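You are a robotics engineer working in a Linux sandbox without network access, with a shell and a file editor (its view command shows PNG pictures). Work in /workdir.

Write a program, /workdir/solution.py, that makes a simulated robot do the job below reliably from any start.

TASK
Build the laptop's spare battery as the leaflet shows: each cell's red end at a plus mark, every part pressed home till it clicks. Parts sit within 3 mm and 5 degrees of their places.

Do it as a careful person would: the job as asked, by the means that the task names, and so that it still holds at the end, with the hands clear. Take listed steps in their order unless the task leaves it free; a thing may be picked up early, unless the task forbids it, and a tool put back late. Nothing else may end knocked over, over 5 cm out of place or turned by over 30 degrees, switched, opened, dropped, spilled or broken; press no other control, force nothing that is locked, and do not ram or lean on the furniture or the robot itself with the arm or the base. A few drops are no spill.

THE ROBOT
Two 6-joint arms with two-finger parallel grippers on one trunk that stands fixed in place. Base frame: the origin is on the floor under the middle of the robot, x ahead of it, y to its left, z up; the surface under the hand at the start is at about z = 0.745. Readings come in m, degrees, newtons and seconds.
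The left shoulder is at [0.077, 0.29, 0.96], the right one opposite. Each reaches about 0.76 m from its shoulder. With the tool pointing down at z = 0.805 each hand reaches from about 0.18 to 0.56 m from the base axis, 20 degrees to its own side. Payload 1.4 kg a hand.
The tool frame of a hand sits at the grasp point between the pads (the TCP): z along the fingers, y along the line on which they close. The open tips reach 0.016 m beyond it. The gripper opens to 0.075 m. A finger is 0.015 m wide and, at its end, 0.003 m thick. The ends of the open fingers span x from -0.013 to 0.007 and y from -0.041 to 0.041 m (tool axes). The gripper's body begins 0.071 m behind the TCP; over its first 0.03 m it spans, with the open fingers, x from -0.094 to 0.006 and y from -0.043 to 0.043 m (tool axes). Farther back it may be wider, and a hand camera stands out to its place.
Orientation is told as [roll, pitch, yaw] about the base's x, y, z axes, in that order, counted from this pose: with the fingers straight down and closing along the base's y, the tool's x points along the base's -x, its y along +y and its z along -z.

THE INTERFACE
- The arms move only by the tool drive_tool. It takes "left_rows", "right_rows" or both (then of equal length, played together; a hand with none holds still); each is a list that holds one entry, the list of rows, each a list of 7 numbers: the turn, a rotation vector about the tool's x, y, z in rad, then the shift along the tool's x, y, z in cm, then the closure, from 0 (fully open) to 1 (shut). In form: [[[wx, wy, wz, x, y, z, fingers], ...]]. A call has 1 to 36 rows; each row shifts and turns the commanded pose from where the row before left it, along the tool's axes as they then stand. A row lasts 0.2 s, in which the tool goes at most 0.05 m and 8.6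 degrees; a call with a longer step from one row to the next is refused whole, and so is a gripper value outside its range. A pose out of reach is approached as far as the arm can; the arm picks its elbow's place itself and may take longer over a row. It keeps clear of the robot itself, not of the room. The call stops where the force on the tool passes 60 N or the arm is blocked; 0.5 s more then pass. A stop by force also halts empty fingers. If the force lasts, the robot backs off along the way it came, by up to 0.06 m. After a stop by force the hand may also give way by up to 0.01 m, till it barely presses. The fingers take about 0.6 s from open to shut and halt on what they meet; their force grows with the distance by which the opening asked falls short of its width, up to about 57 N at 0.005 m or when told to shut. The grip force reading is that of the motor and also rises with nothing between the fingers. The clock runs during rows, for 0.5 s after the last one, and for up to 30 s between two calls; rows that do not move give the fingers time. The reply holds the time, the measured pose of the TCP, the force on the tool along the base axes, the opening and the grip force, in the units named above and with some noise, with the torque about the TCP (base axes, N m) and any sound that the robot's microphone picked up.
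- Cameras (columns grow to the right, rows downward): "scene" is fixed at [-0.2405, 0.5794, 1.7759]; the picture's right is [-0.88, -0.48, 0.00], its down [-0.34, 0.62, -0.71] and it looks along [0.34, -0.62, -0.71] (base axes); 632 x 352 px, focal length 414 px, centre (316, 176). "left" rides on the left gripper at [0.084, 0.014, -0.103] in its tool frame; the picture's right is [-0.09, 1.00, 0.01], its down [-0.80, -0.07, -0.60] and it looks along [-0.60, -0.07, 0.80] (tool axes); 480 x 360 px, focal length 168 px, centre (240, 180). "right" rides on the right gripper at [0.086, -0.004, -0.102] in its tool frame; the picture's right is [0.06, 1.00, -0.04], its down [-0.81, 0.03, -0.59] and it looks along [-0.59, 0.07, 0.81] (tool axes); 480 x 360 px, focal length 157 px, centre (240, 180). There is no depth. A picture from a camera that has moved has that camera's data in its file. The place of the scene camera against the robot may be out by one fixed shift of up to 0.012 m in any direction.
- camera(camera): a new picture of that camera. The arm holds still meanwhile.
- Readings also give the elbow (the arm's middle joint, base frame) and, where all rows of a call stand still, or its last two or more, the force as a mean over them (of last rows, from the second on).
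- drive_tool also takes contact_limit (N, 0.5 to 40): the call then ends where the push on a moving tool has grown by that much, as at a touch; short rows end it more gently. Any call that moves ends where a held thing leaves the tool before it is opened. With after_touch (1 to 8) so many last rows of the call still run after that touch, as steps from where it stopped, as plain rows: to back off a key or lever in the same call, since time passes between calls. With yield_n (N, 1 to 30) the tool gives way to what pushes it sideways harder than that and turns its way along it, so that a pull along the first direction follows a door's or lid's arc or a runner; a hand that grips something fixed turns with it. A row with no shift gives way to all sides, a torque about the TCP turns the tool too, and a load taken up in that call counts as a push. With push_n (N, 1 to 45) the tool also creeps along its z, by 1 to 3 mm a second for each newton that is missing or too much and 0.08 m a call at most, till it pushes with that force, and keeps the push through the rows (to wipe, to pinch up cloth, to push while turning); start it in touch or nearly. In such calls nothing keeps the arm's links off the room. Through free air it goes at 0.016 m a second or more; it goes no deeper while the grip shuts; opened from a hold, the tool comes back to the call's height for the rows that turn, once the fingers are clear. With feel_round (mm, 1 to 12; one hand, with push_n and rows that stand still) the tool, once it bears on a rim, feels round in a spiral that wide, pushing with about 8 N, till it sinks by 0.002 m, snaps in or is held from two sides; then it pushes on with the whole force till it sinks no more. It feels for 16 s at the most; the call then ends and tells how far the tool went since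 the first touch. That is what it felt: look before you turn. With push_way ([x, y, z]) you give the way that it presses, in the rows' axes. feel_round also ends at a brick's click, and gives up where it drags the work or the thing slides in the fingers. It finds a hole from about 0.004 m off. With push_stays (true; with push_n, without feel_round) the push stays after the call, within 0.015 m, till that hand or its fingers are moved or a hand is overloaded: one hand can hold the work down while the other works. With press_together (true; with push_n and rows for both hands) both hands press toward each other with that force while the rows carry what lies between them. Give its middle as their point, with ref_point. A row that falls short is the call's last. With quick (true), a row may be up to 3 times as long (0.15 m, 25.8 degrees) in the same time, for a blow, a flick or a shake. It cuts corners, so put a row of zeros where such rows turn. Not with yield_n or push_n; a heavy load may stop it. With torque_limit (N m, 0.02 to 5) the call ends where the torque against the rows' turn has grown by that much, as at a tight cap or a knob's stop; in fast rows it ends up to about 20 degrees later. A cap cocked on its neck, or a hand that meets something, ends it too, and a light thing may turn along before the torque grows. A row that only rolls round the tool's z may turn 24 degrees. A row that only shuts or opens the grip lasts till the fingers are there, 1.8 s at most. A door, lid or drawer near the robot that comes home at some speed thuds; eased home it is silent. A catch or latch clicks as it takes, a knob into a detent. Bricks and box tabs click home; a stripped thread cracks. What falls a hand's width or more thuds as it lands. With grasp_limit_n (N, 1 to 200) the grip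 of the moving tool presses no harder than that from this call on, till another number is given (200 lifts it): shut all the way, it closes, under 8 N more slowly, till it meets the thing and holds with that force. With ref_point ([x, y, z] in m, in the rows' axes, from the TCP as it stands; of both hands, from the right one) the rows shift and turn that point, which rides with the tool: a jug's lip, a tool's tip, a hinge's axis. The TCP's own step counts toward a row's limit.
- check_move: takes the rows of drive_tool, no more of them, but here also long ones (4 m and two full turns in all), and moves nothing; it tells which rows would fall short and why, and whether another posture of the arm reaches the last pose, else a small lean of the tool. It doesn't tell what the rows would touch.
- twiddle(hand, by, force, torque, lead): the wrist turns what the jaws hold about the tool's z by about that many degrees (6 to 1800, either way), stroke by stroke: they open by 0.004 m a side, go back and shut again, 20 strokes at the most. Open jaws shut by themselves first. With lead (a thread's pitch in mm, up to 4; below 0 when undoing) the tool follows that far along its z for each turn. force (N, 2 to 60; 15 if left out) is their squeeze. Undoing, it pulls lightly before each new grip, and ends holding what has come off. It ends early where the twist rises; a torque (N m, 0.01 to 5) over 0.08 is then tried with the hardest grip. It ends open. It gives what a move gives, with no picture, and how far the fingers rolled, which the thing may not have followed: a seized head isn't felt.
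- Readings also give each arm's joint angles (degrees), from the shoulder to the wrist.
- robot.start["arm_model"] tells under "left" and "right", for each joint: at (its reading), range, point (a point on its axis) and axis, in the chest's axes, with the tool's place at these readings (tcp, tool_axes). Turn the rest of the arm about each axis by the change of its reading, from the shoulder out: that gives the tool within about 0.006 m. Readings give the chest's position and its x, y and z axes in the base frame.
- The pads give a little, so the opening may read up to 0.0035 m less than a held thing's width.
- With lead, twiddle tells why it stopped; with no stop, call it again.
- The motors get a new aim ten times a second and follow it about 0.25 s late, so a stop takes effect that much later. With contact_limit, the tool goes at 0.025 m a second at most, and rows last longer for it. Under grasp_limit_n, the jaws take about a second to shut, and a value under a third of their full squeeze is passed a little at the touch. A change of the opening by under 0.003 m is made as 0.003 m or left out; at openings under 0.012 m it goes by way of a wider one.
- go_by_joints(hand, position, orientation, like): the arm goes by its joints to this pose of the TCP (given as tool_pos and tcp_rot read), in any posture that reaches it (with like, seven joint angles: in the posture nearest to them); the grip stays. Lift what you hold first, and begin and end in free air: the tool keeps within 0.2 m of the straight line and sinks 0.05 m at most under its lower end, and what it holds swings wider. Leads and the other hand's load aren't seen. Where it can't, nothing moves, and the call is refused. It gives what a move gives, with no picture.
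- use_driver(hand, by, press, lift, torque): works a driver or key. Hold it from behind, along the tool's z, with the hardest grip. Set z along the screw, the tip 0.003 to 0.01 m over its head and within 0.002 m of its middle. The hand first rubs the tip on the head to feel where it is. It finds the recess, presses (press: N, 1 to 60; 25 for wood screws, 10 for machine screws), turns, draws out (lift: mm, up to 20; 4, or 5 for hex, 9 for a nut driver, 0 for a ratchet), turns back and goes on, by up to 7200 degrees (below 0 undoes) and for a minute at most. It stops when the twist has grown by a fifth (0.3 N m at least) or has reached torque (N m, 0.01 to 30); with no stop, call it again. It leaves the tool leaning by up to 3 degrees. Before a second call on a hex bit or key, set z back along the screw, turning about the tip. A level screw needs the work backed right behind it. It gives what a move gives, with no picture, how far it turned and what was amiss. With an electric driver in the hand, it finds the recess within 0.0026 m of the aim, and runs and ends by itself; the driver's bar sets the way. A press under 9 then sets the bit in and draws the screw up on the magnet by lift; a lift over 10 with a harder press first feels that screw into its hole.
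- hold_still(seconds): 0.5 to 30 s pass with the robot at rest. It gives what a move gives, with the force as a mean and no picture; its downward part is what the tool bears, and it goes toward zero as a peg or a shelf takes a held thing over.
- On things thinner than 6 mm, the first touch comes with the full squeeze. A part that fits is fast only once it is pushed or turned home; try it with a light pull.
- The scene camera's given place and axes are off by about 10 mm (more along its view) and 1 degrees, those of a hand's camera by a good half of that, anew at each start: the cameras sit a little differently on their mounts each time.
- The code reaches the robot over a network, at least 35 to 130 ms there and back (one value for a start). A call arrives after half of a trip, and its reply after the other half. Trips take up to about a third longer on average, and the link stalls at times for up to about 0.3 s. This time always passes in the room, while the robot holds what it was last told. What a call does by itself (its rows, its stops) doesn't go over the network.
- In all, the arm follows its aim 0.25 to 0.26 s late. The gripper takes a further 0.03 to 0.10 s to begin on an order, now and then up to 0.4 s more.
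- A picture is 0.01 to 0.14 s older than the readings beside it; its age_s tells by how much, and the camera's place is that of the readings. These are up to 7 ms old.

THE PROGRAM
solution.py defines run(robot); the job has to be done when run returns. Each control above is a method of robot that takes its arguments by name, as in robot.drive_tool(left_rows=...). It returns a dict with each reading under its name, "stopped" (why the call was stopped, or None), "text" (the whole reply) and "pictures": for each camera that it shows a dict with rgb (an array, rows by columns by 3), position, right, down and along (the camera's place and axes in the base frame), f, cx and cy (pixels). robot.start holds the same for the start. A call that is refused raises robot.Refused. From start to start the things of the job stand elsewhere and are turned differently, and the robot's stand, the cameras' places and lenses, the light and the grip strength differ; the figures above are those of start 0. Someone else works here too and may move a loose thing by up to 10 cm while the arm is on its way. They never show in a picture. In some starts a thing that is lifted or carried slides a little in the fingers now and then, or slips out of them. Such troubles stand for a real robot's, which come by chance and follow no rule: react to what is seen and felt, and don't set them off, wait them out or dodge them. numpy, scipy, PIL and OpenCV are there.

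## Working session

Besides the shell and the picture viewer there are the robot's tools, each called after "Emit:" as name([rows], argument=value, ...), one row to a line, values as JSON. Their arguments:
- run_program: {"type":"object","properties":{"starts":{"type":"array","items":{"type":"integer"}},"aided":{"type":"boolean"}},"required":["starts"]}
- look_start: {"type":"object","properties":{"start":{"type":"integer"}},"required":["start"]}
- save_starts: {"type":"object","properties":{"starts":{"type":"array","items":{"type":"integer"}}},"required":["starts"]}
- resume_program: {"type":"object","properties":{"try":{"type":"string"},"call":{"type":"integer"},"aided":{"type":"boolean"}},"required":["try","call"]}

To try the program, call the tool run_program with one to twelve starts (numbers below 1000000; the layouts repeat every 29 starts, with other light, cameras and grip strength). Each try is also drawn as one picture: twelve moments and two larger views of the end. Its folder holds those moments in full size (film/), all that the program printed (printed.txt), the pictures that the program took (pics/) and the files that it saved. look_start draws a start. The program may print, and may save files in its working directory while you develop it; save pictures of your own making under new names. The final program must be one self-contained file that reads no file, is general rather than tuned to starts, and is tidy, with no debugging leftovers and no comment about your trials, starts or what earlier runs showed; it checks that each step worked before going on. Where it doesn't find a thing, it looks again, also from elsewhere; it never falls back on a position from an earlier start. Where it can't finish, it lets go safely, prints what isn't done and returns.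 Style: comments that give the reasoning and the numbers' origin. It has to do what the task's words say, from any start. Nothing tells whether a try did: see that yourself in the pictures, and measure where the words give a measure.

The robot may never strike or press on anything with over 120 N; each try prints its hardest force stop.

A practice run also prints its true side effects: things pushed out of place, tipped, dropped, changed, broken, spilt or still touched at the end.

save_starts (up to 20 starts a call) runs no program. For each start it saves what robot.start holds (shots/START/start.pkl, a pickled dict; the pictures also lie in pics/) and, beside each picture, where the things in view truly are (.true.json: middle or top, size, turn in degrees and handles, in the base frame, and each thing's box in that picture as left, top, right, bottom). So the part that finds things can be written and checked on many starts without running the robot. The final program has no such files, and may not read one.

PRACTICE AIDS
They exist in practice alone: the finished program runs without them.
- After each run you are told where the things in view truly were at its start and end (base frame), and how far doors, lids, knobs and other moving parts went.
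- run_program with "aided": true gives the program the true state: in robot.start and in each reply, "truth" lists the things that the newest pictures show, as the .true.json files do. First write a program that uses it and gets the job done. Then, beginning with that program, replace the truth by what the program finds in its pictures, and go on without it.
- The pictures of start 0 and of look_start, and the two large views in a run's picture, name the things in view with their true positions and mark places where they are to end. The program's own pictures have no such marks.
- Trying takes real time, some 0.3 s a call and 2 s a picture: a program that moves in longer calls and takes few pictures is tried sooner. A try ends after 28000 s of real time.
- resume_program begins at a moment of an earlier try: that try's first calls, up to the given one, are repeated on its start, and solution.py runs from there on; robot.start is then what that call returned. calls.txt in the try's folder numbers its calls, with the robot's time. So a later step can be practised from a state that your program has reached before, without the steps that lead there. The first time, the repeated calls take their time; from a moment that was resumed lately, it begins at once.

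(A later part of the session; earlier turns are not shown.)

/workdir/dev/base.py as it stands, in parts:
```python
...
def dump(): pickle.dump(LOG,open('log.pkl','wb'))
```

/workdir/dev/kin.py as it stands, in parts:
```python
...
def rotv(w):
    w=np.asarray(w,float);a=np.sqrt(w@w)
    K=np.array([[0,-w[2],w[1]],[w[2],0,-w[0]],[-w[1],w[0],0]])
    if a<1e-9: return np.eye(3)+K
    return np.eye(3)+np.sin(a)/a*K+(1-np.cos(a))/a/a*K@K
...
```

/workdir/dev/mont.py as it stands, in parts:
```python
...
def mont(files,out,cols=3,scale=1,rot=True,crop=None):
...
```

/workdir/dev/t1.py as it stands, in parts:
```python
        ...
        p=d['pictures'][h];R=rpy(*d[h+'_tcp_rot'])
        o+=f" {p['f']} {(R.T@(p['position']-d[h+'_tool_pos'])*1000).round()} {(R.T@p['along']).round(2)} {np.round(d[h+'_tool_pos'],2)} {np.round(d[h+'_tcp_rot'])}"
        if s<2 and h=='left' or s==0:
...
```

Emit:
run_program(starts=[6,3,0,7], aided=true)

```text
start 6: the program ran to its end; ended at 171 s after 129 calls; force stops 0; side effects: none; picture: runs/004_start6/film.png
truly, at the start (base frame, m): battery cell middle [0.25, 0.338, 0.771], turned 51.0 degrees; battery cell middle [0.328, 0.275, 0.771], turned 89.0 degrees; battery cell middle [0.415, 0.346, 0.771], turned 171.0 degrees; battery cell middle [0.267, 0.187, 0.771], turned -91.0 degrees; battery cell middle [0.327, 0.201, 0.771], turned 88.0 degrees; battery cell middle [0.424, 0.151, 0.771], turned -92.0 degrees; guard board middle [0.249, -0.358, 0.769], turned 147.0 degrees; battery connector middle [0.217, -0.32, 0.769], turned 111.0 degrees; battery lid middle [0.385, -0.273, 0.771], turned -41.0 degrees; teal battery work board middle [0.338, -0.037, 0.759], turned -91.0 degrees; battery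 shell middle [0.377, -0.037, 0.77], turned -91.0 degrees; battery leaflet middle [0.678, -0.056, 0.884], turned -95.0 degrees
truly, at the end (base frame, m): battery cell middle [0.25, 0.338, 0.771], turned 51.0 degrees; battery cell middle [0.328, 0.275, 0.771], turned 89.0 degrees; battery cell middle [0.415, 0.346, 0.771], turned 171.0 degrees; battery cell middle [0.267, 0.187, 0.771], turned -91.0 degrees; battery cell middle [0.424, 0.151, 0.771], turned -92.0 degrees; guard board middle [0.249, -0.358, 0.769], turned 147.0 degrees; battery connector middle [0.217, -0.32, 0.769], turned 111.0 degrees; battery lid middle [0.385, -0.273, 0.771], turned -41.0 degrees
.8777] [  17.8   12.6 -120.7] err [ 0.2  0.9 -1.7] [-0.   0.2  0.1] F [ 0.7 -1.   0.1] w 0.0749 None []
left  t 128.0 cmd [ 0.4    -0.0571  0.8675] [-20.  -14.4 -42.6] err [0.2 0.8 1.9] [ 0.1 -0.4 -0.3] F [-0.6 -0.2  0. ] w 0.0531 None []
left  t 131.4 cmd [0.3849 0.0405 0.8993] [-11.   -1.6  41. ] err [ 1.2 -2.  -0.7] [-0.3 -0.  -0.6] F [ 1.  -0.8 -0.6] w 0.03 None []
left  t 133.3 cmd [ 0.381  -0.0756  0.8946] [-19.8   8.   61. ] err [-0.8  0.9  1.8] [-0.3 -0.1 -0.1] F [-2.2  1.7 -0.2] w 0.0149 None []
left  t 137.0 cmd [ 0.4098 -0.0083  0.8288] [ -3.8   0.7 -33.5] err [ 0.8 -0.2  2.2] [-0.5 -0.1  0.3] F [-0.4  1.5 -0.7] w 0.0 None []
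left  t 140.3 cmd [ 0.3513 -0.0609  0.8451] [  -7.5  -20.5 -114.2] err [ 1.8 -0.3 -3.5] [0.3 0.  0.6] F [ 0.8 -0.5  0. ] w 0.0749 None []
left  t 142.4 cmd [ 0.3387 -0.0854  0.8769] [  10.9   11.1 -122.1] err [ 2.2 -1.5  5.2] [-0.8 -0.3 -0.2] F [ 0.9  1.  -0.2] w 0.0749 None []
left  t 144.5 cmd [0.4099 0.0746 0.881 ] [   6.3  -17.7 -111.3] err [ 1.7  1.2 -2.2] [ 0.5 -0.2  0.4] F [ 1.7 -1.1  0.6] w 0.0531 None []
left  t 146.4 cmd [0.3408 0.0648 0.8819] [ -15.7  -12.2 -122.1] err [-0.8  1.6  2.4] [-0.3 -0.   0.3] F [-0.9  0.7  0.5] w 0.03 None []
left  t 148.7 cmd [0.462  0.0936 0.9187] [ -1.3 -22.3 -84.7] err [-1.8  1.4 -2.4] [ 0.7  0.1 -0.3] F [-0.8  0.1 -0.8] w 0.0149 None []
left  t 152.2 cmd [0.3672 0.1067 0.9217] [-4.2  9.3  6.6] err [ 0.3 -1.5 -2.3] [ 0.  -0.1 -0.2] F [ 0.4  0.4 -0.4] w 0.0 None []
left  t 154.3 cmd [0.3591 0.0649 0.9111] [ -2.2 -13.2 -18. ] err [-0.3 -0.2 -2.7] [-0.1  0.4  0.2] F [ 1.2 -0.3  0.7] w 0.0746 None []
left  t 156.0 cmd [0.3433 0.1776 0.9146] [ -4.9 -11.2  -2.8] err [ 1.1 -0.5 -0.1] [ 0.5 -0.3 -0.1] F [ 1.1 -0.5  0.3] w 0.0746 None []
left  t 158.3 cmd [0.2677 0.0904 0.8517] [-14.9 -14.5  46. ] err [-0.1 -0.4  0.4] [-0.2 -0.1  0.2] F [0.3 0.3 0.3] w 0.0525 None []
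left  t 161.8 cmd [0.465  0.0714 0.8937] [  2.4  -6.4 -45.4] err [-1.5  0.2  2.3] [-0.1 -0.6  0.1] F [-1.4  0.   0.1] w 0.0297 None []
left  t 165.3 cmd [0.342  0.0877 0.855 ] [ 6.3  8.5 43.6] err [-2.  -0.3 -2.6] [ 0.4  0.2 -0.1] F [ 1.3 -0.5  0.2] w 0.0145 None []
left  t 168.2 cmd [0.4383 0.1308 0.91  ] [  4.5  -7.1 -23.8] err [-2.8 -0.5 -3.9] [0.2 0.4 0.2] F [ 1.4 -0.3 -0.3] w 0.0 None []
left  t 169.6 cmd [0.38 0.2  0.95] [  0.    0.  -11.9] err [0.9 1.2 0.6] [ 0.5 -0.5 -0.3] F [ 2.3 -1.2  0. ] w 0.0 None []
left  t 171.3 cmd [0.3  0.42 1.  ] [0. 0. 0.] err [-0.1  1.9 -1.2] [0.3 0.  0.3] F [-0.6  0.1 -0.8] w 0.0749 None []

start 3: the program ran to its end; ended at 150 s after 129 calls; force stops 0; side effects: none; picture: runs/004_start3/film.png
truly, at the start (base frame, m): battery cell middle [0.374, 0.355, 0.764], turned 70.0 degrees; battery cell middle [0.477, 0.35, 0.764], turned -93.0 degrees; battery cell middle [0.572, 0.353, 0.764], turned -75.0 degrees; battery cell middle [0.361, 0.225, 0.764], turned 81.0 degrees; battery cell middle [0.473, 0.265, 0.764], turned -93.0 degrees; battery cell middle [0.575, 0.194, 0.764], turned -71.0 degrees; guard board middle [0.335, -0.288, 0.763], turned -21.0 degrees; battery connector middle [0.358, -0.229, 0.762], turned -67.0 degrees; battery lid middle [0.529, -0.218, 0.764], turned -103.0 degrees; teal battery work board middle [0.477, 0.05, 0.752], turned -93.0 degrees; battery shell middle [0.515, 0.045, 0.766], turned -93.0 degrees
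truly, at the end (base frame, m): battery cell middle [0.374, 0.355, 0.764], turned 70.0 degrees; battery cell middle [0.477, 0.35, 0.764], turned -93.0 degrees; battery cell middle [0.572, 0.353, 0.764], turned -75.0 degrees; battery cell middle [0.361, 0.225, 0.764], turned 81.0 degrees; battery cell middle [0.473, 0.265, 0.764], turned -93.0 degrees; battery cell middle [0.575, 0.194, 0.764], turned -71.0 degrees; guard board middle [0.335, -0.288, 0.763], turned -21.0 degrees; battery connector middle [0.358, -0.229, 0.762], turned -67.0 degrees; battery lid middle [0.529, -0.218, 0.764], turned -103.0 degrees
 []
left  t 108.7 cmd [0.5456 0.1386 0.8867] [ -7.9 -14.9  19.4] err [-0.3 -1.1  2.1] [-0.1 -0.  -0.4] F [-2.3  0.2 -0.8] w 0.0747 None []
left  t 111.8 cmd [0.5354 0.1502 0.8736] [-6.2 21.  85.9] err [-1.7 -1.1 -2.8] [ 0.6  0.5 -0.5] F [1.1 0.4 0.5] w 0.0527 None []
left  t 114.6 cmd [0.5348 0.1719 0.8641] [-19.3 -13.6  22.3] err [-0.4  0.3 -2. ] [-0.1  0.4  0.5] F [ 1.8 -0.5  0.2] w 0.0297 None []
left  t 116.4 cmd [0.5341 0.0972 0.8326] [-10.    6.1  41.7] err [1.3 1.7 3. ] [ 0.2 -0.6 -0.1] F [-2.5  0.5  0.4] w 0.0147 None []
left  t 118.8 cmd [0.5394 0.068  0.9073] [-19.1 -21.6   3. ] err [ 0.7  1.9 -2. ] [0.3 0.5 0.5] F [1.5 0.  0. ] w 0.0 None []
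left  t 121.2 cmd [0.5607 0.0514 0.914 ] [ 14.1 -22.2 -49.2] err [0.4 0.5 3.1] [-0.4 -0.2  0.2] F [-0.7  0.9  0.6] w 0.075 None []
left  t 124.4 cmd [0.499  0.0141 0.8937] [   7.1    7.9 -124.5] err [-0.4  1.1 -1. ] [0.  0.2 0.4] F [ 0.2 -0.9  0.2] w 0.075 None []
left  t 126.8 cmd [0.529  0.1686 0.8583] [  5.6 -24.1 -77.9] err [-0.3  0.4 -1.2] [ 0.4  0.2 -0.3] F [ 0.4  0.6 -0.2] w 0.0529 None []
left  t 129.6 cmd [0.4452 0.2248 0.8761] [-18.3 -14.8  -8.7] err [-0.1 -0.1 -0.9] [ 0.2  0.  -0.3] F [-0.1 -0.3  0. ] w 0.0299 None []
left  t 131.0 cmd [0.4863 0.1701 0.8743] [ -9.1 -10.6  -5.5] err [-1.7  0.2  2. ] [-0.5 -0.4 -0.2] F [-1.8  1.7 -1. ] w 0.015 None []
left  t 132.6 cmd [0.5454 0.2145 0.8353] [  5.1 -20.1 -20. ] err [ 0.8 -1.3  4.7] [-0.4 -0.5 -0.2] F [-0.4 -0.6  1.7] w 0.0 None []
left  t 134.2 cmd [0.5842 0.1978 0.8375] [-10.8 -14.6  -5.4] err [-1.1 -1.1  0.1] [ 0.4 -0.2 -0.5] F [-3.6 -0.4 -1.9] w 0.075 None []
left  t 136.3 cmd [0.5122 0.1838 0.8652] [  1.7 -15.3  22. ] err [ 0.7  0.5 -1.7] [-0.3  0.1 -0.1] F [2.  0.3 0. ] w 0.075 None []
left  t 138.3 cmd [0.5065 0.17   0.8853] [ -2.7 -14.7 -14.7] err [-0.4  1.7 -1.9] [0.3 0.1 0.3] F [ 0.5 -0.1 -0.7] w 0.0529 None []
left  t 139.9 cmd [0.5057 0.2577 0.9004] [-16.7 -20.6 -23.8] err [-1.1  0.9 -0.6] [ 0.2 -0.   0.4] F [-0.6  0.1 -0.3] w 0.0299 None []
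left  t 143.1 cmd [0.4864 0.1694 0.8726] [-10.4  23.9  44.9] err [1.5 1.7 2.8] [ 0.4 -0.8 -0.2] F [ 0.6  0.1 -0.1] w 0.015 None []
left  t 146.3 cmd [0.5547 0.192  0.8299] [ -5.5 -19.3 -26.3] err [-1.9  1.4 -3.2] [-0.   0.7  0.4] F [1.9 0.5 0.1] w 0.0 None []
left  t 148.1 cmd [0.38 0.2  0.95] [  0.    0.  -13.2] err [ 0.5  1.1 -0.4] [-0.5 -0.2 -0.3] F [ 2.2 -0.1  0.1] w 0.0 None []
left  t 149.9 cmd [0.3  0.42 1.  ] [0. 0. 0.] err [-1.   0.7 -1.5] [-0.   0.3  0.2] F [-0.4  0.1 -0.8] w 0.0745 None []

start 0: the program ran to its end; ended at 168 s after 129 calls; force stops 0; side effects: none; picture: runs/004_start0/film.png
truly, at the start (base frame, m): battery cell middle [0.326, 0.294, 0.765], turned 86.0 degrees; battery cell middle [0.411, 0.298, 0.765], turned 105.0 degrees; battery cell middle [0.522, 0.273, 0.765], turned -19.0 degrees; battery cell middle [0.319, 0.205, 0.765], turned 86.0 degrees; battery cell middle [0.403, 0.188, 0.765], turned -115.0 degrees; battery cell middle [0.489, 0.172, 0.765], turned 0.0 degrees; guard board middle [0.375, -0.304, 0.764], turned 49.0 degrees; battery connector middle [0.265, -0.253, 0.763], turned 106.0 degrees; battery lid middle [0.447, -0.357, 0.765], turned -84.0 degrees; battery shell middle [0.414, -0.024, 0.769], turned -94.0 degrees; teal battery work board middle [0.375, -0.024, 0.753], turned -94.0 degrees; battery leaflet middle [0.715, -0.085, 0.878], turned -85.0 degrees
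truly, at the end (base frame, m): battery cell middle [0.326, 0.294, 0.765], turned 86.0 degrees; battery cell middle [0.411, 0.298, 0.765], turned 105.0 degrees; battery cell middle [0.522, 0.273, 0.765], turned -19.0 degrees; battery cell middle [0.319, 0.205, 0.765], turned 86.0 degrees; battery cell middle [0.403, 0.188, 0.765], turned -115.0 degrees; battery cell middle [0.489, 0.172, 0.765], turned 0.0 degrees; guard board middle [0.375, -0.304, 0.764], turned 49.0 degrees; battery connector middle [0.265, -0.253, 0.763], turned 106.0 degrees; battery lid middle [0.447, -0.357, 0.765], turned -84.0 degrees
0.418  -0.0626  0.8936] [-19.8   8.   61. ] err [ 1.   0.9 -2.2] [ 0.2  0.4 -0.1] F [1.7 0.1 0.8] w 0.0751 None []
left  t 127.8 cmd [ 0.4529 -0.0326  0.8876] [  3.1 -20.8 -28. ] err [-0.1  0.1  2.6] [-0.2  0.1  0.1] F [0.2 0.1 0.4] w 0.0529 None []
left  t 131.5 cmd [ 0.3757 -0.0724  0.8759] [  10.9   11.1 -122.1] err [ 1.6  2.  -2.8] [0.2 0.6 0.3] F [ 3.2 -4.2  0.2] w 0.0301 None []
left  t 134.1 cmd [0.4618 0.0214 0.8545] [ 10.8  -3.8 -65.6] err [-0.7 -1.4  2.1] [-0.3 -0.2 -0.2] F [-0.3  0.  -0.1] w 0.0149 None []
left  t 136.6 cmd [0.3802 0.0165 0.8407] [   6.3  -17.7 -111.3] err [-0.6  1.1 -1.6] [0.4 0.3 0.3] F [ 0.2 -0.3  0.2] w 0.0 None []
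left  t 138.4 cmd [0.3718 0.0034 0.8335] [   0.4    6.2 -115. ] err [-0.5 -0.   2.6] [-0.3  0.2 -0. ] F [-0.8  1.1  0.1] w 0.0751 None []
left  t 140.3 cmd [0.3554 0.0096 0.917 ] [   0.8  -18.7 -127.7] err [-1.   0.3 -4.1] [0.4 0.4 0.2] F [-0.5 -1.  -0.3] w 0.0751 None []
left  t 142.5 cmd [0.499  0.1066 0.9177] [ -1.3 -22.3 -84.7] err [1.5 0.6 1.9] [-0.  -0.4 -0.2] F [-0.8  0.4 -0.8] w 0.0529 None []
left  t 146.0 cmd [0.4042 0.1197 0.9207] [-4.2  9.3  6.6] err [ 0.7 -1.  -1.6] [-0.1  0.5 -0.3] F [ 1.8 -0.5  0.1] w 0.0301 None []
left  t 148.2 cmd [0.3961 0.0779 0.9101] [ -2.2 -13.2 -18. ] err [-1.1  0.7 -1.3] [0.2 0.5 0.3] F [ 0.6 -0.1  0.1] w 0.0149 None []
left  t 149.9 cmd [0.3803 0.1906 0.9136] [ -4.9 -11.2  -2.8] err [-2.6  0.3 -2.3] [0.4 0.3 0.2] F [ 0.8 -0.7  0.3] w 0.0 None []
left  t 152.2 cmd [0.3047 0.1034 0.8507] [-14.9 -14.5  46. ] err [-1.1  0.9 -0.2] [-0.1  0.7  0.1] F [ 1.  -0.7 -0.2] w 0.0749 None []
left  t 154.0 cmd [0.379  0.1007 0.854 ] [ 6.3  8.5 43.6] err [-0.4 -0.6  0.7] [ 0.1 -0.3 -0.1] F [-4.3  1.2 -0.4] w 0.0749 None []
left  t 156.9 cmd [0.4753 0.1438 0.909 ] [  4.5  -7.1 -23.8] err [-1.4 -0.8  0.4] [-0.1  0.3  0.1] F [ 0.   0.8 -0.6] w 0.0527 None []
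left  t 160.1 cmd [0.3467 0.118  0.9137] [-17.8  21.   52.5] err [0.4 1.1 0.7] [ 0.4  0.1 -0.3] F [ 0.3 -1.   0.2] w 0.0299 None []
left  t 162.4 cmd [0.2863 0.2702 0.9099] [-18.9  -1.2  12.4] err [ 1.9 -0.8  1.2] [-0.2 -0.1 -0.2] F [ 1.4  0.2 -0.2] w 0.0148 None []
left  t 164.8 cmd [0.458  0.1569 0.8436] [ -8.6 -24.5 -38.7] err [-2.   1.4  3.9] [-0.1  0.1  0.4] F [-1.4  0.7 -0.4] w 0.0 None []
left  t 166.5 cmd [0.38 0.2  0.95] [  0.    0.  -19.3] err [-0.4  0.8 -2.2] [-0.1  0.6 -0.1] F [-1.9  0.8 -0.7] w 0.0 None []
left  t 168.3 cmd [0.3  0.42 1.  ] [0. 0. 0.] err [ 0.1  0.1 -1.7] [-0.2  0.3 -0.2] F [-0.2 -0.9 -0.8] w 0.0751 None []

start 7: the program ran to its end; ended at 173 s after 129 calls; force stops 0; side effects: none; picture: runs/004_start7/film.png
truly, at the start (base frame, m): battery cell middle [0.263, 0.19, 0.768], turned -92.0 degrees; battery cell middle [0.323, 0.188, 0.768], turned 88.0 degrees; battery cell middle [0.429, 0.243, 0.768], turned 43.0 degrees; battery cell middle [0.28, 0.067, 0.768], turned -104.0 degrees; battery cell middle [0.32, 0.103, 0.768], turned 88.0 degrees; battery cell middle [0.465, 0.11, 0.768], turned 45.0 degrees; battery connector middle [0.228, -0.38, 0.767], turned 125.0 degrees; battery lid middle [0.384, -0.425, 0.769], turned -9.0 degrees; battery shell middle [0.369, -0.113, 0.768], turned -92.0 degrees; teal battery work board middle [0.329, -0.112, 0.756], turned -92.0 degrees; battery leaflet middle [0.668, -0.218, 0.881], turned -83.0 degrees; hinge pack middle [0.525, -0.38, 0.63], turned -47.0 degrees; socket pack middle [0.584, -0.318, 0.631], turned -44.0 degrees
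truly, at the end (base frame, m): battery cell middle [0.263, 0.19, 0.768], turned -92.0 degrees; battery cell middle [0.323, 0.188, 0.768], turned 88.0 degrees; battery cell middle [0.429, 0.243, 0.768], turned 43.0 degrees; battery cell middle [0.28, 0.067, 0.768], turned -104.0 degrees; battery cell middle [0.32, 0.103, 0.768], turned 88.0 degrees; battery cell middle [0.465, 0.11, 0.768], turned 45.0 degrees; guard board middle [0.18, -0.415, 0.767], turned 3.0 degrees; battery connector middle [0.228, -0.38, 0.767], turned 125.0 degrees; battery lid middle [0.384, -0.425, 0.769], turned -9.0 degrees; battery shell middle [0.369, -0.113, 0.768], turned -92.0 degrees; teal battery work board middle [0.329, -0.112, 0.756], turned -92.0 degrees; hinge pack middle [0.525, -0.38, 0.63], turned -47.0 degrees; water bottle middle [-0.114, 0.564, 0.96], turned 31.0 degrees; battery leaflet middle [0.668, -0.218, 0.881], turned -83.0 degrees
-0.0419  0.8927] [ 16.7 -22.8 -73.2] err [ 0.5 -1.2 -1.8] [ 0.2  0.  -0.3] F [ 0.9 -1.3  0. ] w 0.075 None []
left  t 129.2 cmd [ 0.3295 -0.0873  0.849 ] [-1.000e-01  1.400e+00 -1.017e+02] err [-0.8  0.2  1.8] [-0.1 -0.1  0.3] F [-1.   1.1 -0.7] w 0.053 None []
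left  t 132.9 cmd [ 0.4023 -0.0038  0.8879] [ -4.9 -11.2  -2.8] err [-0.3 -0.7 -3.8] [ 0.   0.4 -0.3] F [ 0.8 -0.9  0.6] w 0.0299 None []
left  t 134.8 cmd [ 0.4115 -0.0949  0.861 ] [-15.1 -12.5 -10.4] err [-0.8 -1.3 -1.2] [0.1 0.1 0.4] F [-2.5  1.5  0. ] w 0.015 None []
left  t 137.2 cmd [ 0.3962 -0.0401  0.8271] [-7.6  2.5 33. ] err [ 2.2 -1.2 -4.9] [ 0.2  0.2 -0.3] F [ 1.  -0.4  0.1] w 0.0 None []
left  t 140.2 cmd [ 0.4335 -0.0523  0.8494] [  8.1 -22.3 -31.9] err [-0.3  1.5 -4.4] [0.3 0.7 0.2] F [ 0.6 -0.3 -0.2] w 0.0748 None []
left  t 143.3 cmd [ 0.3848 -0.0215  0.9088] [-1.2 -5.5 33.7] err [-0.7 -0.3 -5.3] [ 0.2  0.2 -0.3] F [ 0.2 -0.4  1.1] w 0.0748 None []
left  t 145.3 cmd [0.3032 0.0242 0.8882] [ 4.1 15.6 51. ] err [-2.1 -0.3 -3. ] [ 0.1  0.1 -0.4] F [ 0.2 -0.1 -0.1] w 0.0528 None []
left  t 148.5 cmd [0.374  0.0463 0.9124] [ 11.   -4.8 -17.6] err [-0.7  0.4 -0.7] [-0.1  0.2  0.3] F [-1.1  1.2 -0.3] w 0.0297 None []
left  t 151.1 cmd [0.3427 0.0886 0.9071] [ 3.5 10.4 33.9] err [-0.4  0.7 -3.3] [ 0.3  0.2 -0.2] F [ 4.5 -2.8  0.7] w 0.0147 None []
left  t 153.5 cmd [0.352  0.0235 0.8577] [-17.4 -16.4   5.2] err [-0.1  1.1 -2.1] [0.  0.5 0.5] F [ 0.4 -0.4 -0.1] w 0.0 None []
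left  t 155.9 cmd [0.4015 0.0979 0.8644] [-9.8 19.1 23.5] err [-1.9  1.8 -0.9] [ 0.1 -0.4  0.2] F [-1.9 -0.2  0.7] w 0.075 None []
left  t 158.3 cmd [0.3243 0.1586 0.9199] [-19.8 -18.5   7.8] err [-3.1 -0.2  0.7] [-0.2  0.3  0.1] F [1.5 0.4 0.1] w 0.075 None []
left  t 161.3 cmd [0.2492 0.0111 0.9111] [  1.  -19.7 -61.8] err [-0.8 -0.5 -0.9] [-0.4  0.2  0.4] F [-0.2  1.1  0.1] w 0.053 None []
left  t 164.3 cmd [0.3613 0.1426 0.8863] [-17.8  14.7  -5.1] err [-2.5  2.2 -0.6] [-0.1 -0.2 -0. ] F [-0.3  1.1  0.3] w 0.0299 None []
left  t 166.3 cmd [0.4195 0.092  0.9207] [-18.4  -3.3 -29.8] err [-1.9  1.4  0.4] [-0.3 -0.2  0.2] F [-0.3  0.6  0.2] w 0.015 None []
left  t 168.7 cmd [0.271  0.0236 0.9141] [-16.7  -1.6  14.9] err [-0.3 -0.6  0.7] [-0.3  0.1 -0.2] F [ 0.6 -1.3  0. ] w 0.0 None []
left  t 170.9 cmd [0.38 0.2  0.95] [0.  0.  7.5] err [-3.  -0.4  0.6] [-0.3 -0.3  0.1] F [-2.1  0.  -1.2] w 0.0 None []
left  t 172.8 cmd [0.3  0.42 1.  ] [0. 0. 0.] err [-0.7  1.  -3.7] [ 0.2 -0.2  0.4] F [-1.6 -0.9 -1. ] w 0.075 None []
```

```bash
cd /workdir; cat > dev/t2.py <<'EOF'
import pickle, numpy as np, cv2
from dev.mont import *
ims=[]
for s in (6,3,0,7):
    L=pickle.load(open(f'runs/004_start{s}/log.pkl','rb'))
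    ims+=[l[5]['pictures']['right']['rgb'] for l in L if l[0]=='pic' and l[2]=='leaf']
mont(ims,'v/a.png',2,1.6,crop=(0,0,480,200))
L=pickle.load(open('runs/003_start0/log.pkl','rb'))
P=[l[5]['pictures']['right'] for l in L if l[0]=='pic' and l[2]=='shell']
mont([P[3]['rgb'][0:140,130:400],P[0]['rgb'][20:160,170:440]],'v/b.png',1,5,rot=False)
EOF
python3 dev/t2.py
```

```text
(no output)
```

View /workdir/v/a.png

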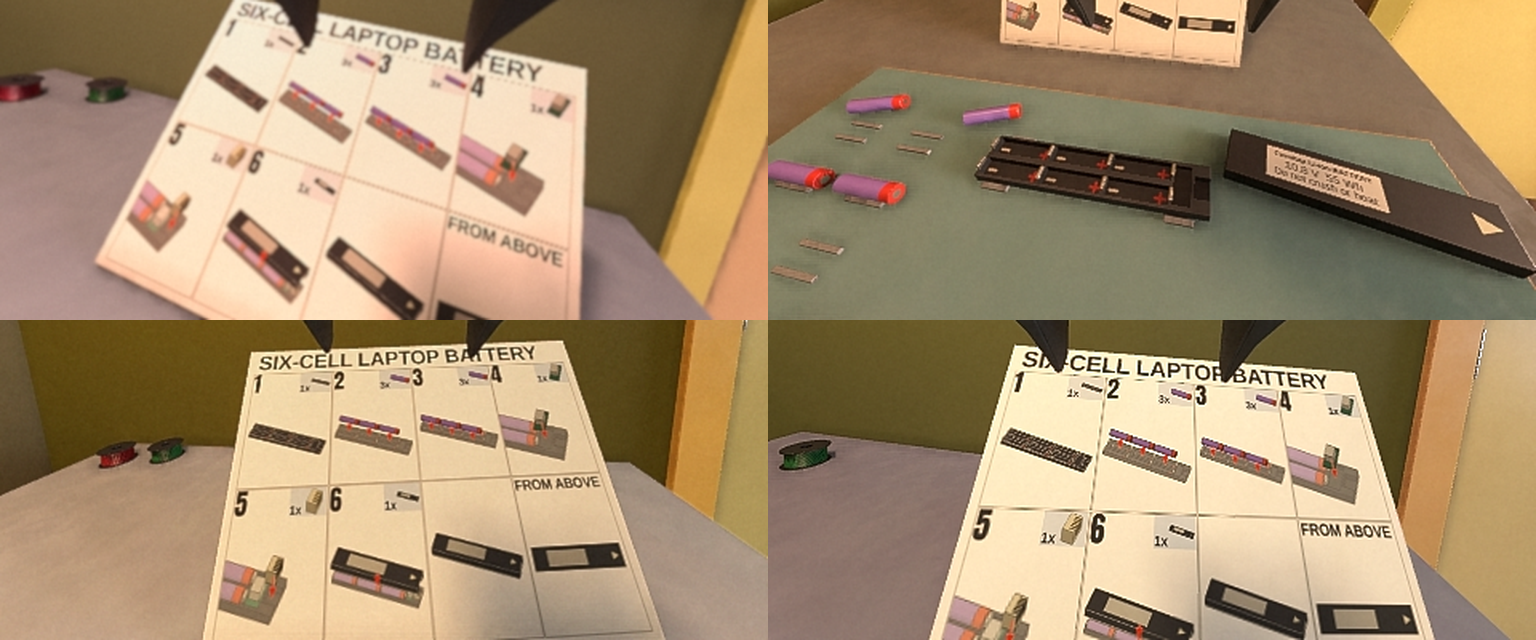

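View /workdir/v/b.png

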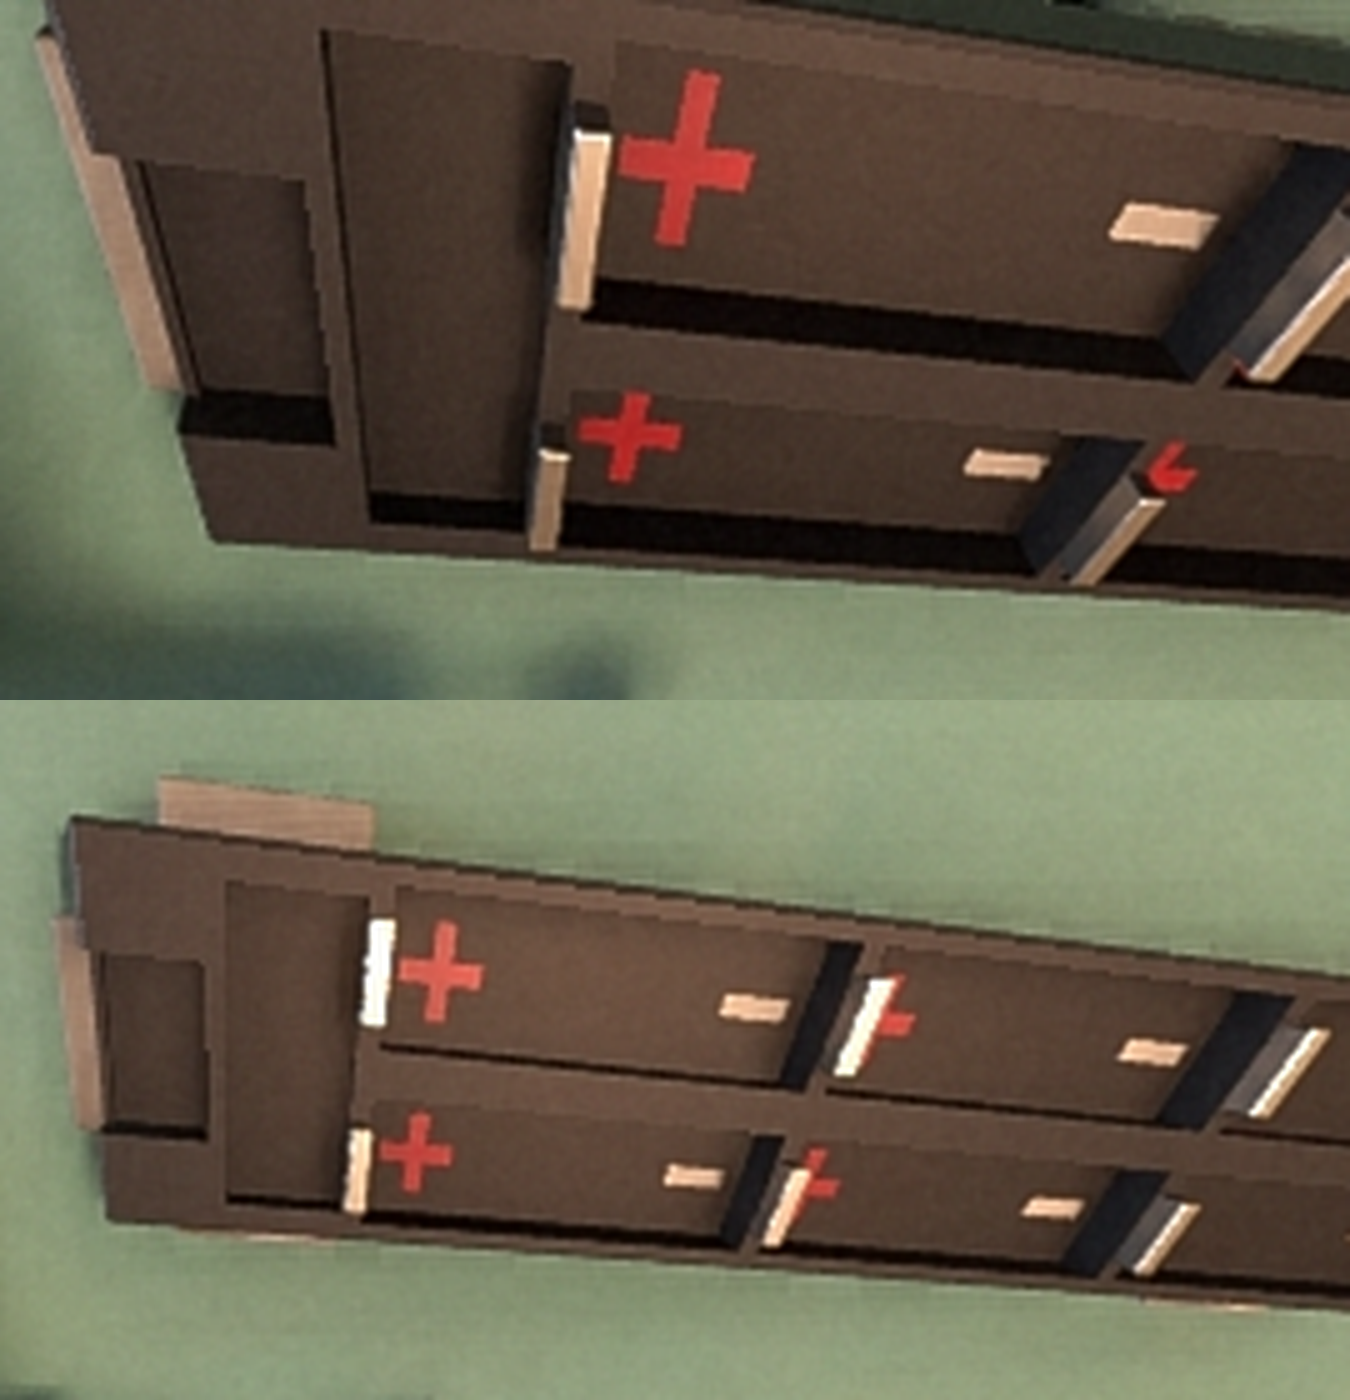

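```bash
cd /workdir; cat > dev/trk.py <<'EOF'
import numpy as np, cv2
from scipy.spatial import ConvexHull
from scipy.spatial.transform import Rotation as Rot
from dev.kin import rotv
def pose(R=None,p=(0,0,0)):
    T=np.eye(4)
    if R is not None: T[:3,:3]=R
    T[:3,3]=p; return T
def inv(T): return pose(T[:3,:3].T,-T[:3,:3].T@T[:3,3])
def apply(T,X): return np.asarray(X)@T[:3,:3].T+T[:3,3]
def expo(v): return pose(rotv(v[:3]),v[3:])
def logo(T): return np.r_[Rot.from_matrix(T[:3,:3]).as_rotvec(),T[:3,3]]
COL=dict(ground=(115,135,110),black=(62,50,46),red=(185,50,40),white=(215,185,160),metal=(190,165,145),purple=(140,85,160),green=(40,72,32),gold=(190,150,80),slot=(40,30,25),finger=(35,28,26))
MAT=list(COL);COLS=np.array([COL[m] for m in MAT],float)
def box(x,y,z,m): return (np.array([[a,b,c] for a in x for b in y for c in z],float),m)
class Model:
    def __init__(s,solids,gap=2.0,like=None):
        s.V=np.vstack([v for v,m in solids])*1e-3
        if like is not None:
            s.P=s.V[like.ia]*(1-like.t)+s.V[like.ib]*like.t; return
        s.planes=[];s.mat=[];ia=[];ib=[];t=[];N=[];o=0;s.verts=[]
        for v,m in solids:
            h=ConvexHull(v);eq=h.equations
            u=np.unique(eq.round(5)+0.,axis=0);u[:,3]*=1e-3
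            s.planes.append(u);s.mat.append(MAT.index(m));s.verts.append(v*1e-3)
            for i,(tri,nb) in enumerate(zip(h.simplices,h.neighbors)):
                for k in range(3):
                    j=nb[k]
                    if j<i or eq[i,:3]@eq[j,:3]>0.9999: continue
                    a,b=tri[(k+1)%3],tri[(k+2)%3];L=np.linalg.norm(v[a]-v[b])
                    if L<1.5: continue
                    n=max(1,int(L/gap))
                    for w in (np.arange(n)+.5)/n: ia.append(o+a);ib.append(o+b);t.append(w);N.append([eq[i,:3],eq[j,:3]])
            o+=len(v)
        s.ia=np.array(ia);s.ib=np.array(ib);s.t=np.array(t)[:,None];s.N=np.array(N)
        s.P=s.V[s.ia]*(1-s.t)+s.V[s.ib]*s.t
        s.D=s.V[s.ib]-s.V[s.ia];s.D/=np.linalg.norm(s.D,axis=1,keepdims=True)
def cast(scene,rays):
    n=len(rays);depth=np.full(n,9.);mat=np.zeros(n,int);nor=np.zeros((n,3));own=np.full(n,-1)
    rx=rays[:,0].copy();ry=rays[:,1].copy()
    for k,(M,T) in enumerate(scene):
        for pl,m,v in zip(M.planes,M.mat,M.verts):
            c=apply(T,v)
            if c[:,2].min()>1e-3:
                c=c[:,:2]/c[:,2:];lo=c.min(0);hi=c.max(0)
                i=np.flatnonzero((rx>lo[0])&(rx<hi[0])&(ry>lo[1])&(ry<hi[1]))
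                if not len(i): continue
            else: i=np.arange(n)
            nn=pl[:,:3]@T[:3,:3].T;d=nn@T[:3,3]-pl[:,3]
            den=rays[i]@nn.T;den[den==0]=1e-12;t=d/den
            ent=np.where(den<0,t,-9);f=ent.argmax(1);t0=ent.max(1)
            ok=(t0<np.where(den>0,t,9).min(1))&(t0>0)&(t0<depth[i]);i=i[ok]
            depth[i]=t0[ok];mat[i]=m;nor[i]=nn[f[ok]];own[i]=k
    return depth,mat,nor,own
class Pic:
    def __init__(s,p):
        s.rgb=p['rgb'];s.im=p['rgb'].astype('f4');s.f=p['f'];s.c=np.array([p['cx'],p['cy']])-.5
        U,_,Vt=np.linalg.svd(np.c_[p['right'],p['down'],p['along']]);s.told=pose(U@Vt,p['position'])
    def px(s,X): return X[...,:2]/np.maximum(X[...,2:],1e-3)*s.f+s.c
    def ray(s,u): return np.concatenate([(u-s.c)/s.f,np.ones(u.shape[:-1]+(1,))],-1)
    def at(s,u,im=None):
        u=u.astype('f4');return cv2.remap(s.im if im is None else im,u[...,0],u[...,1],cv2.INTER_LINEAR,borderMode=cv2.BORDER_REPLICATE)
def outline(pic,M,T,others=(),up=None,room=1.5):
    X=apply(T,M.P);u=pic.px(X);eye=inv(T)[:3,3]
    front=np.einsum('nkj,nj->nk',M.N,eye-M.P)>0
    smooth=(M.N[:,0]*M.N[:,1]).sum(1)>.9
    i=np.flatnonzero(front.any(1)&~(smooth&front.all(1))&(X[:,2]>.02)&(u>4).all(1)&(u<2*pic.c-4).all(1))
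    X=X[i];u=u[i];d=pic.px(X+M.D[i]@T[:3,:3].T*1e-4)-u;ln=np.linalg.norm(d,axis=1)+1e-9;n=np.c_[-d[:,1],d[:,0]]/ln[:,None]
    offs=np.array([-room,-.15,.15,room])
    dep,mat,nor,own=[a.reshape(len(i),4,*a.shape[1:]) for a in cast([(M,T),*others],pic.ray(u[:,None]+offs[:,None]*n[:,None]).reshape(-1,3))]
    same=lambda a,b,c=.9:(mat[:,a]==mat[:,b])&(((nor[:,a]*nor[:,b]).sum(1)>c)|(mat[:,a]==0))
    ok=same(0,1,.5)&same(2,3,.5)&~same(1,2)&(dep[:,1:3].min(1)>X[:,2]-.003)&(own[:,1:3]==0).any(1)
    up=-pic.told[2,:3]*-1 if up is None else up
    shade=np.where(mat==0,1,.6+.4*(nor@up))
    col=COLS[mat]*shade[...,None];step=col[:,3]-col[:,0]
    ok&=np.linalg.norm(step,axis=1)>20
    return i[ok],step[ok]/np.linalg.norm(step[ok],axis=1,keepdims=True),np.minimum(1,ln[ok]*1e1),mat[ok][:,[0,3]]
def search(pic,M,T,i,step,reach):
    X=apply(T,M.P[i]);u=pic.px(X);d=pic.px(X+M.D[i]@T[:3,:3].T*1e-4)-u;d/=np.linalg.norm(d,axis=1,keepdims=True)+1e-12;n=np.c_[-d[:,1],d[:,0]]
    t=np.arange(-reach-1.5,reach+1.6,.5);U=u[:,None]+t[:,None]*n[:,None]
    pr=sum(pic.at(U+k*d[:,None]) for k in(-.8,0,.8))/3
    c=np.einsum('ntc,nc->nt',pr,step)
    g=(c[:,4:]-c[:,:-4])*.5+(c[:,3:-1]-c[:,1:-3])*.5;t=t[2:-2]
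    pk=(g[:,1:-1]>=g[:,2:])&(g[:,1:-1]>g[:,:-2])&(g[:,1:-1]>5)
    sc=np.where(pk,np.sqrt(np.abs(g[:,1:-1]))*np.exp(-.7*(t[1:-1]/reach)**2),0);k=sc.argmax(1)+1;r=np.arange(len(k))
    a,b,e=g[r,k-1],g[r,k],g[r,k+1];off=t[k]+.25*(a-e)/np.minimum(a-2*b+e,-1e-6)
    ok=sc.max(1)>0
    return ok,u+np.where(ok,off,0)[:,None]*n,n,np.clip(b/25,0,1)*ok
def jac(pic,T,P,n):
    X=apply(T,P);g=np.c_[n,-(n*X[:,:2]).sum(1)/X[:,2]]*pic.f/X[:,2:];g=g@T[:3,:3]
    return np.c_[np.cross(P,g),g]
def track(pic,M,T,others=(),reaches=(5,3,2,1.5),prior=np.array([.1]*3+[.02]*3)):
    T0=T
    for reach in reaches:
        i,step,dens,mats=outline(pic,M,T,others)
        if len(i)<10: return None
        ok,u,n,w=search(pic,M,T,i,step,reach);w=w*dens
        for it in range(4):
            r=((u-pic.px(apply(T,M.P[i])))*n).sum(1);J=jac(pic,T,M.P[i],n)
            ww=w/(1+(r/(reach*.25))**2)
            H=(J*ww[:,None]).T@J
            T=T@expo(np.linalg.solve(H+np.diag(prior**-2.),J.T@(ww*r)-logo(inv(T0)@T)/prior**2))
    r=((u-pic.px(apply(T,M.P[i])))*n).sum(1)
    return dict(T=T,H=H,i=i,u=u,n=n,w=ww,r=r,mats=mats,good=(dens*(ok&(abs(r)<.7))).sum()/dens.sum())
def draw(pic,items,k=4,pad=12):
    us=[pic.px(apply(T,M.P[outline(pic,M,T,room=.2)[0]])) for M,T in items];a=np.vstack(us)
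    lo=np.maximum(a.min(0)-pad,0).astype(int);hi=np.minimum(a.max(0)+pad,2*pic.c).astype(int)
    im=cv2.resize(pic.rgb[lo[1]:hi[1],lo[0]:hi[0]],None,fx=k,fy=k,interpolation=cv2.INTER_CUBIC)
    for x,y in (a-lo+.5)*k-.5: cv2.circle(im,(int(round(x)),int(round(y))),0 if k<4 else 1,(0,255,255),-1)
    return im
SH=dict(W=25,Hb=10,x0=-122.5,pitch=69,wall=1.5,tt=1.2,tw=6,th=17.5,yc=12.3,pw=9.3,fl=2,pc=9,pl=6.2,pa=1.3,mc=10.5,ml=4,ma=1.3,g0=86,g1=105,gw=20.3,gf=4,c0=107.5,c1=122.5,cw=11.5,cf=2,ch=5,pl2=6.2)
def shell_solids(d):
    d=type('d',(),d);S=[box((-124,124),(-d.W,d.W),(0,d.fl),'black')];z=(0.01,d.Hb)
    xe=d.x0+3*d.pitch
    S+=[box((-124,xe),(-(d.yc-d.pw),d.yc-d.pw),z,'black'),box((d.g1,d.c0),(-d.W+1,d.W-1),z,'black'),box((xe-d.wall,d.g0),(-d.W+1,d.W-1),z,'black'),box((-124,d.x0+d.wall),(-d.W+1,d.W-1),z,'black')]
    S+=[box((d.g0,d.g1),(-d.gw,d.gw),(0.01,d.gf),'black'),box((d.c0,d.c1),(-d.cw,d.cw),(0.01,d.cf+.01),'black'),box((d.c1,124),(-d.cw,d.cw),(.01,d.ch),'black')]
    for k in (1,2): x=d.x0+k*d.pitch;S.append(box((x-d.wall,x+d.wall),(-d.W+1,d.W-1),z,'black'))
    for s in (-1,1):
        y=s*d.yc
        S+=[box((-124,xe),(s*(d.yc+d.pw),s*d.W),z,'black'),box((xe,d.c0),(s*d.gw,s*d.W),z,'black'),box((d.c0,124),(s*d.cw,s*d.W),z,'black')]
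        for k in range(4):
            x=d.x0+k*d.pitch;S.append(box((x-d.tt,x+d.tt),(y-d.tw,y+d.tw),(d.Hb,d.th),'metal'));zz=(d.fl-.5,d.fl+.05)
            if k: c=x-d.pc;S+=[box((c-d.pl,c+d.pl),(y-d.pa,y+d.pa),zz,'red'),box((c-d.pa,c+d.pa),(y-d.pl2,y+d.pl2),zz,'red')]
            if k<3: c=x+d.mc;S.append(box((c-d.ml,c+d.ml),(y-d.ma,y+d.ma),zz,'white'))
    return S
EOF
cat > dev/t4.py <<'EOF'
import pickle,time,sys,os
from dev.trk import *
from dev.kin import *
from dev.base import rpy
from dev.mont import mont
if os.path.exists('dev/sh.pkl'): SH.update(pickle.load(open('dev/sh.pkl','rb')))
M=Model(shell_solids(SH));print(len(M.P))
def coarse(pic,T):
    best=None
    gx=cv2.Sobel(cv2.GaussianBlur(pic.im,(0,0),1.3),-1,1,0)/8;gy=cv2.Sobel(cv2.GaussianBlur(pic.im,(0,0),1.3),-1,0,1)/8
    i,step,dens,mats=outline(pic,M,T);i=i[::3];step=step[::3]
    rng=np.random.default_rng(0);sig=np.array([.04]*3+[.004]*3)
    for it in range(4):
        v=rng.normal(size=(1500 if it==0 else 400,6))*sig;v[0]=0
        R=Rot.from_rotvec(v[:,:3]).as_matrix();X=apply(T,M.P[i]);u0=pic.px(X);d=pic.px(X+M.D[i]@T[:3,:3].T*1e-4)-u0;d/=np.linalg.norm(d,axis=1,keepdims=True)
        u=pic.px(X@R.transpose(0,2,1)+v[:,None,3:])
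        g=((pic.at(u,gx)*-d[:,1,None]+pic.at(u,gy)*d[:,0,None])*step).sum(-1)
        k=np.clip(g,-15,15).mean(1).argmax();T=expo(v[k])@T;sig=sig*[.4,.4,.6,.7,.7,.8]
    return T
out=[];ims=[]
for s in (0,6,3,7):
    L=pickle.load(open(f'runs/004_start{s}/log.pkl','rb'))
    t=[t for t in L[0][5]['truth'] if t['name']=='battery shell'][0];sc=t['size'][0]/.248
    W=pose(rotv([0,0,np.radians(t['yaw'])]),[*t['centre'][:2],t['centre'][2]-.0087*sc])
    for a,l in zip(L,L[1:]):
        if l[0]=='go': prev=a
        if l[0]!='pic' or l[2]!='cal': continue
        pic=Pic(l[5]['pictures'][l[1]]);T=inv(pic.told)@W;T[:3,3]/=sc
        f=track(pic,M,coarse(pic,T))
        k=L.index(a) if 0 else [j for j,x in enumerate(L) if x is a][0]
        pr=[x for x in L[:k] if x[0]!='pic'][-1]
        out.append(dict(start=s,side=l[1],pic=pic,fit=f,r=a[5],prev=pr[5],W=W,sc=sc))
        if len(out)%40==3: ims.append(draw(pic,[(M,f['T'])],3))
    print(s,np.round([o['fit']['good'] for o in out if o['start']==s],2))
for o in out: o['pic'].im=None
pickle.dump(out,open('dev/cal.pkl','wb'));mont(ims,'v/a.png',3,1,rot=False)
EOF
time python3 -m dev.t4
```

```text
3804
0 [0.85 0.69 0.84 0.76 0.83 0.79 0.83 0.78 0.76 0.8  0.83 0.76 0.87 0.83
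 0.75 0.73 0.88 0.66 0.78 0.76 0.86 0.81 0.87 0.81 0.91 0.79 0.8  0.82
 0.85 0.74 0.85 0.89 0.86 0.75 0.86 0.84 0.88 0.87 0.83 0.77 0.82 0.84
 0.86 0.64 0.87 0.8  0.82 0.8  0.64 0.84 0.74 0.86 0.83 0.89 0.79 0.86
 0.87 0.83 0.83 0.77]
6 [0.71 0.61 0.64 0.55 0.64 0.7  0.7  0.71 0.55 0.51 0.7  0.62 0.61 0.69
 0.72 0.6  0.54 0.68 0.74 0.55 0.66 0.73 0.71 0.74 0.58 0.73 0.86 0.83
 0.64 0.8  0.9  0.75 0.87 0.84 0.73 0.87 0.83 0.86 0.72 0.74 0.76 0.84
 0.83 0.76 0.87 0.88 0.87 0.81 0.76 0.86 0.73 0.87 0.74 0.8  0.84 0.88
 0.83 0.8  0.84 0.85]
3 [0.89 0.86 0.86 0.86 0.75 0.73 0.8  0.81 0.8  0.7  0.76 0.82 0.87 0.74
 0.75 0.74 0.77 0.75 0.72 0.85 0.77 0.75 0.85 0.75 0.79 0.78 0.78 0.78
 0.79 0.87 0.67 0.64 0.57 0.62 0.69 0.57 0.66 0.67 0.67 0.68 0.55 0.66
 0.53 0.65 0.73 0.63 0.66 0.7  0.63 0.64 0.27 0.81 0.73 0.71 0.72 0.68
 0.69 0.76 0.64 0.67]
7 [0.82 0.72 0.85 0.79 0.81 0.8  0.81 0.79 0.87 0.82 0.78 0.68 0.77 0.85
 0.7  0.8  0.75 0.82 0.72 0.76 0.81 0.86 0.79 0.81 0.76 0.78 0.89 0.84
 0.83 0.74 0.78 0.84 0.79 0.85 0.8  0.8  0.76 0.77 0.82 0.79 0.81 0.84
 0.77 0.77 0.73 0.81 0.84 0.81 0.81 0.83 0.81 0.83 0.87 0.82 0.72 0.79
 0.77 0.74 0.67 0.89]
real	0m31.692s
user	0m30.003s
sys	0m2.307s
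```

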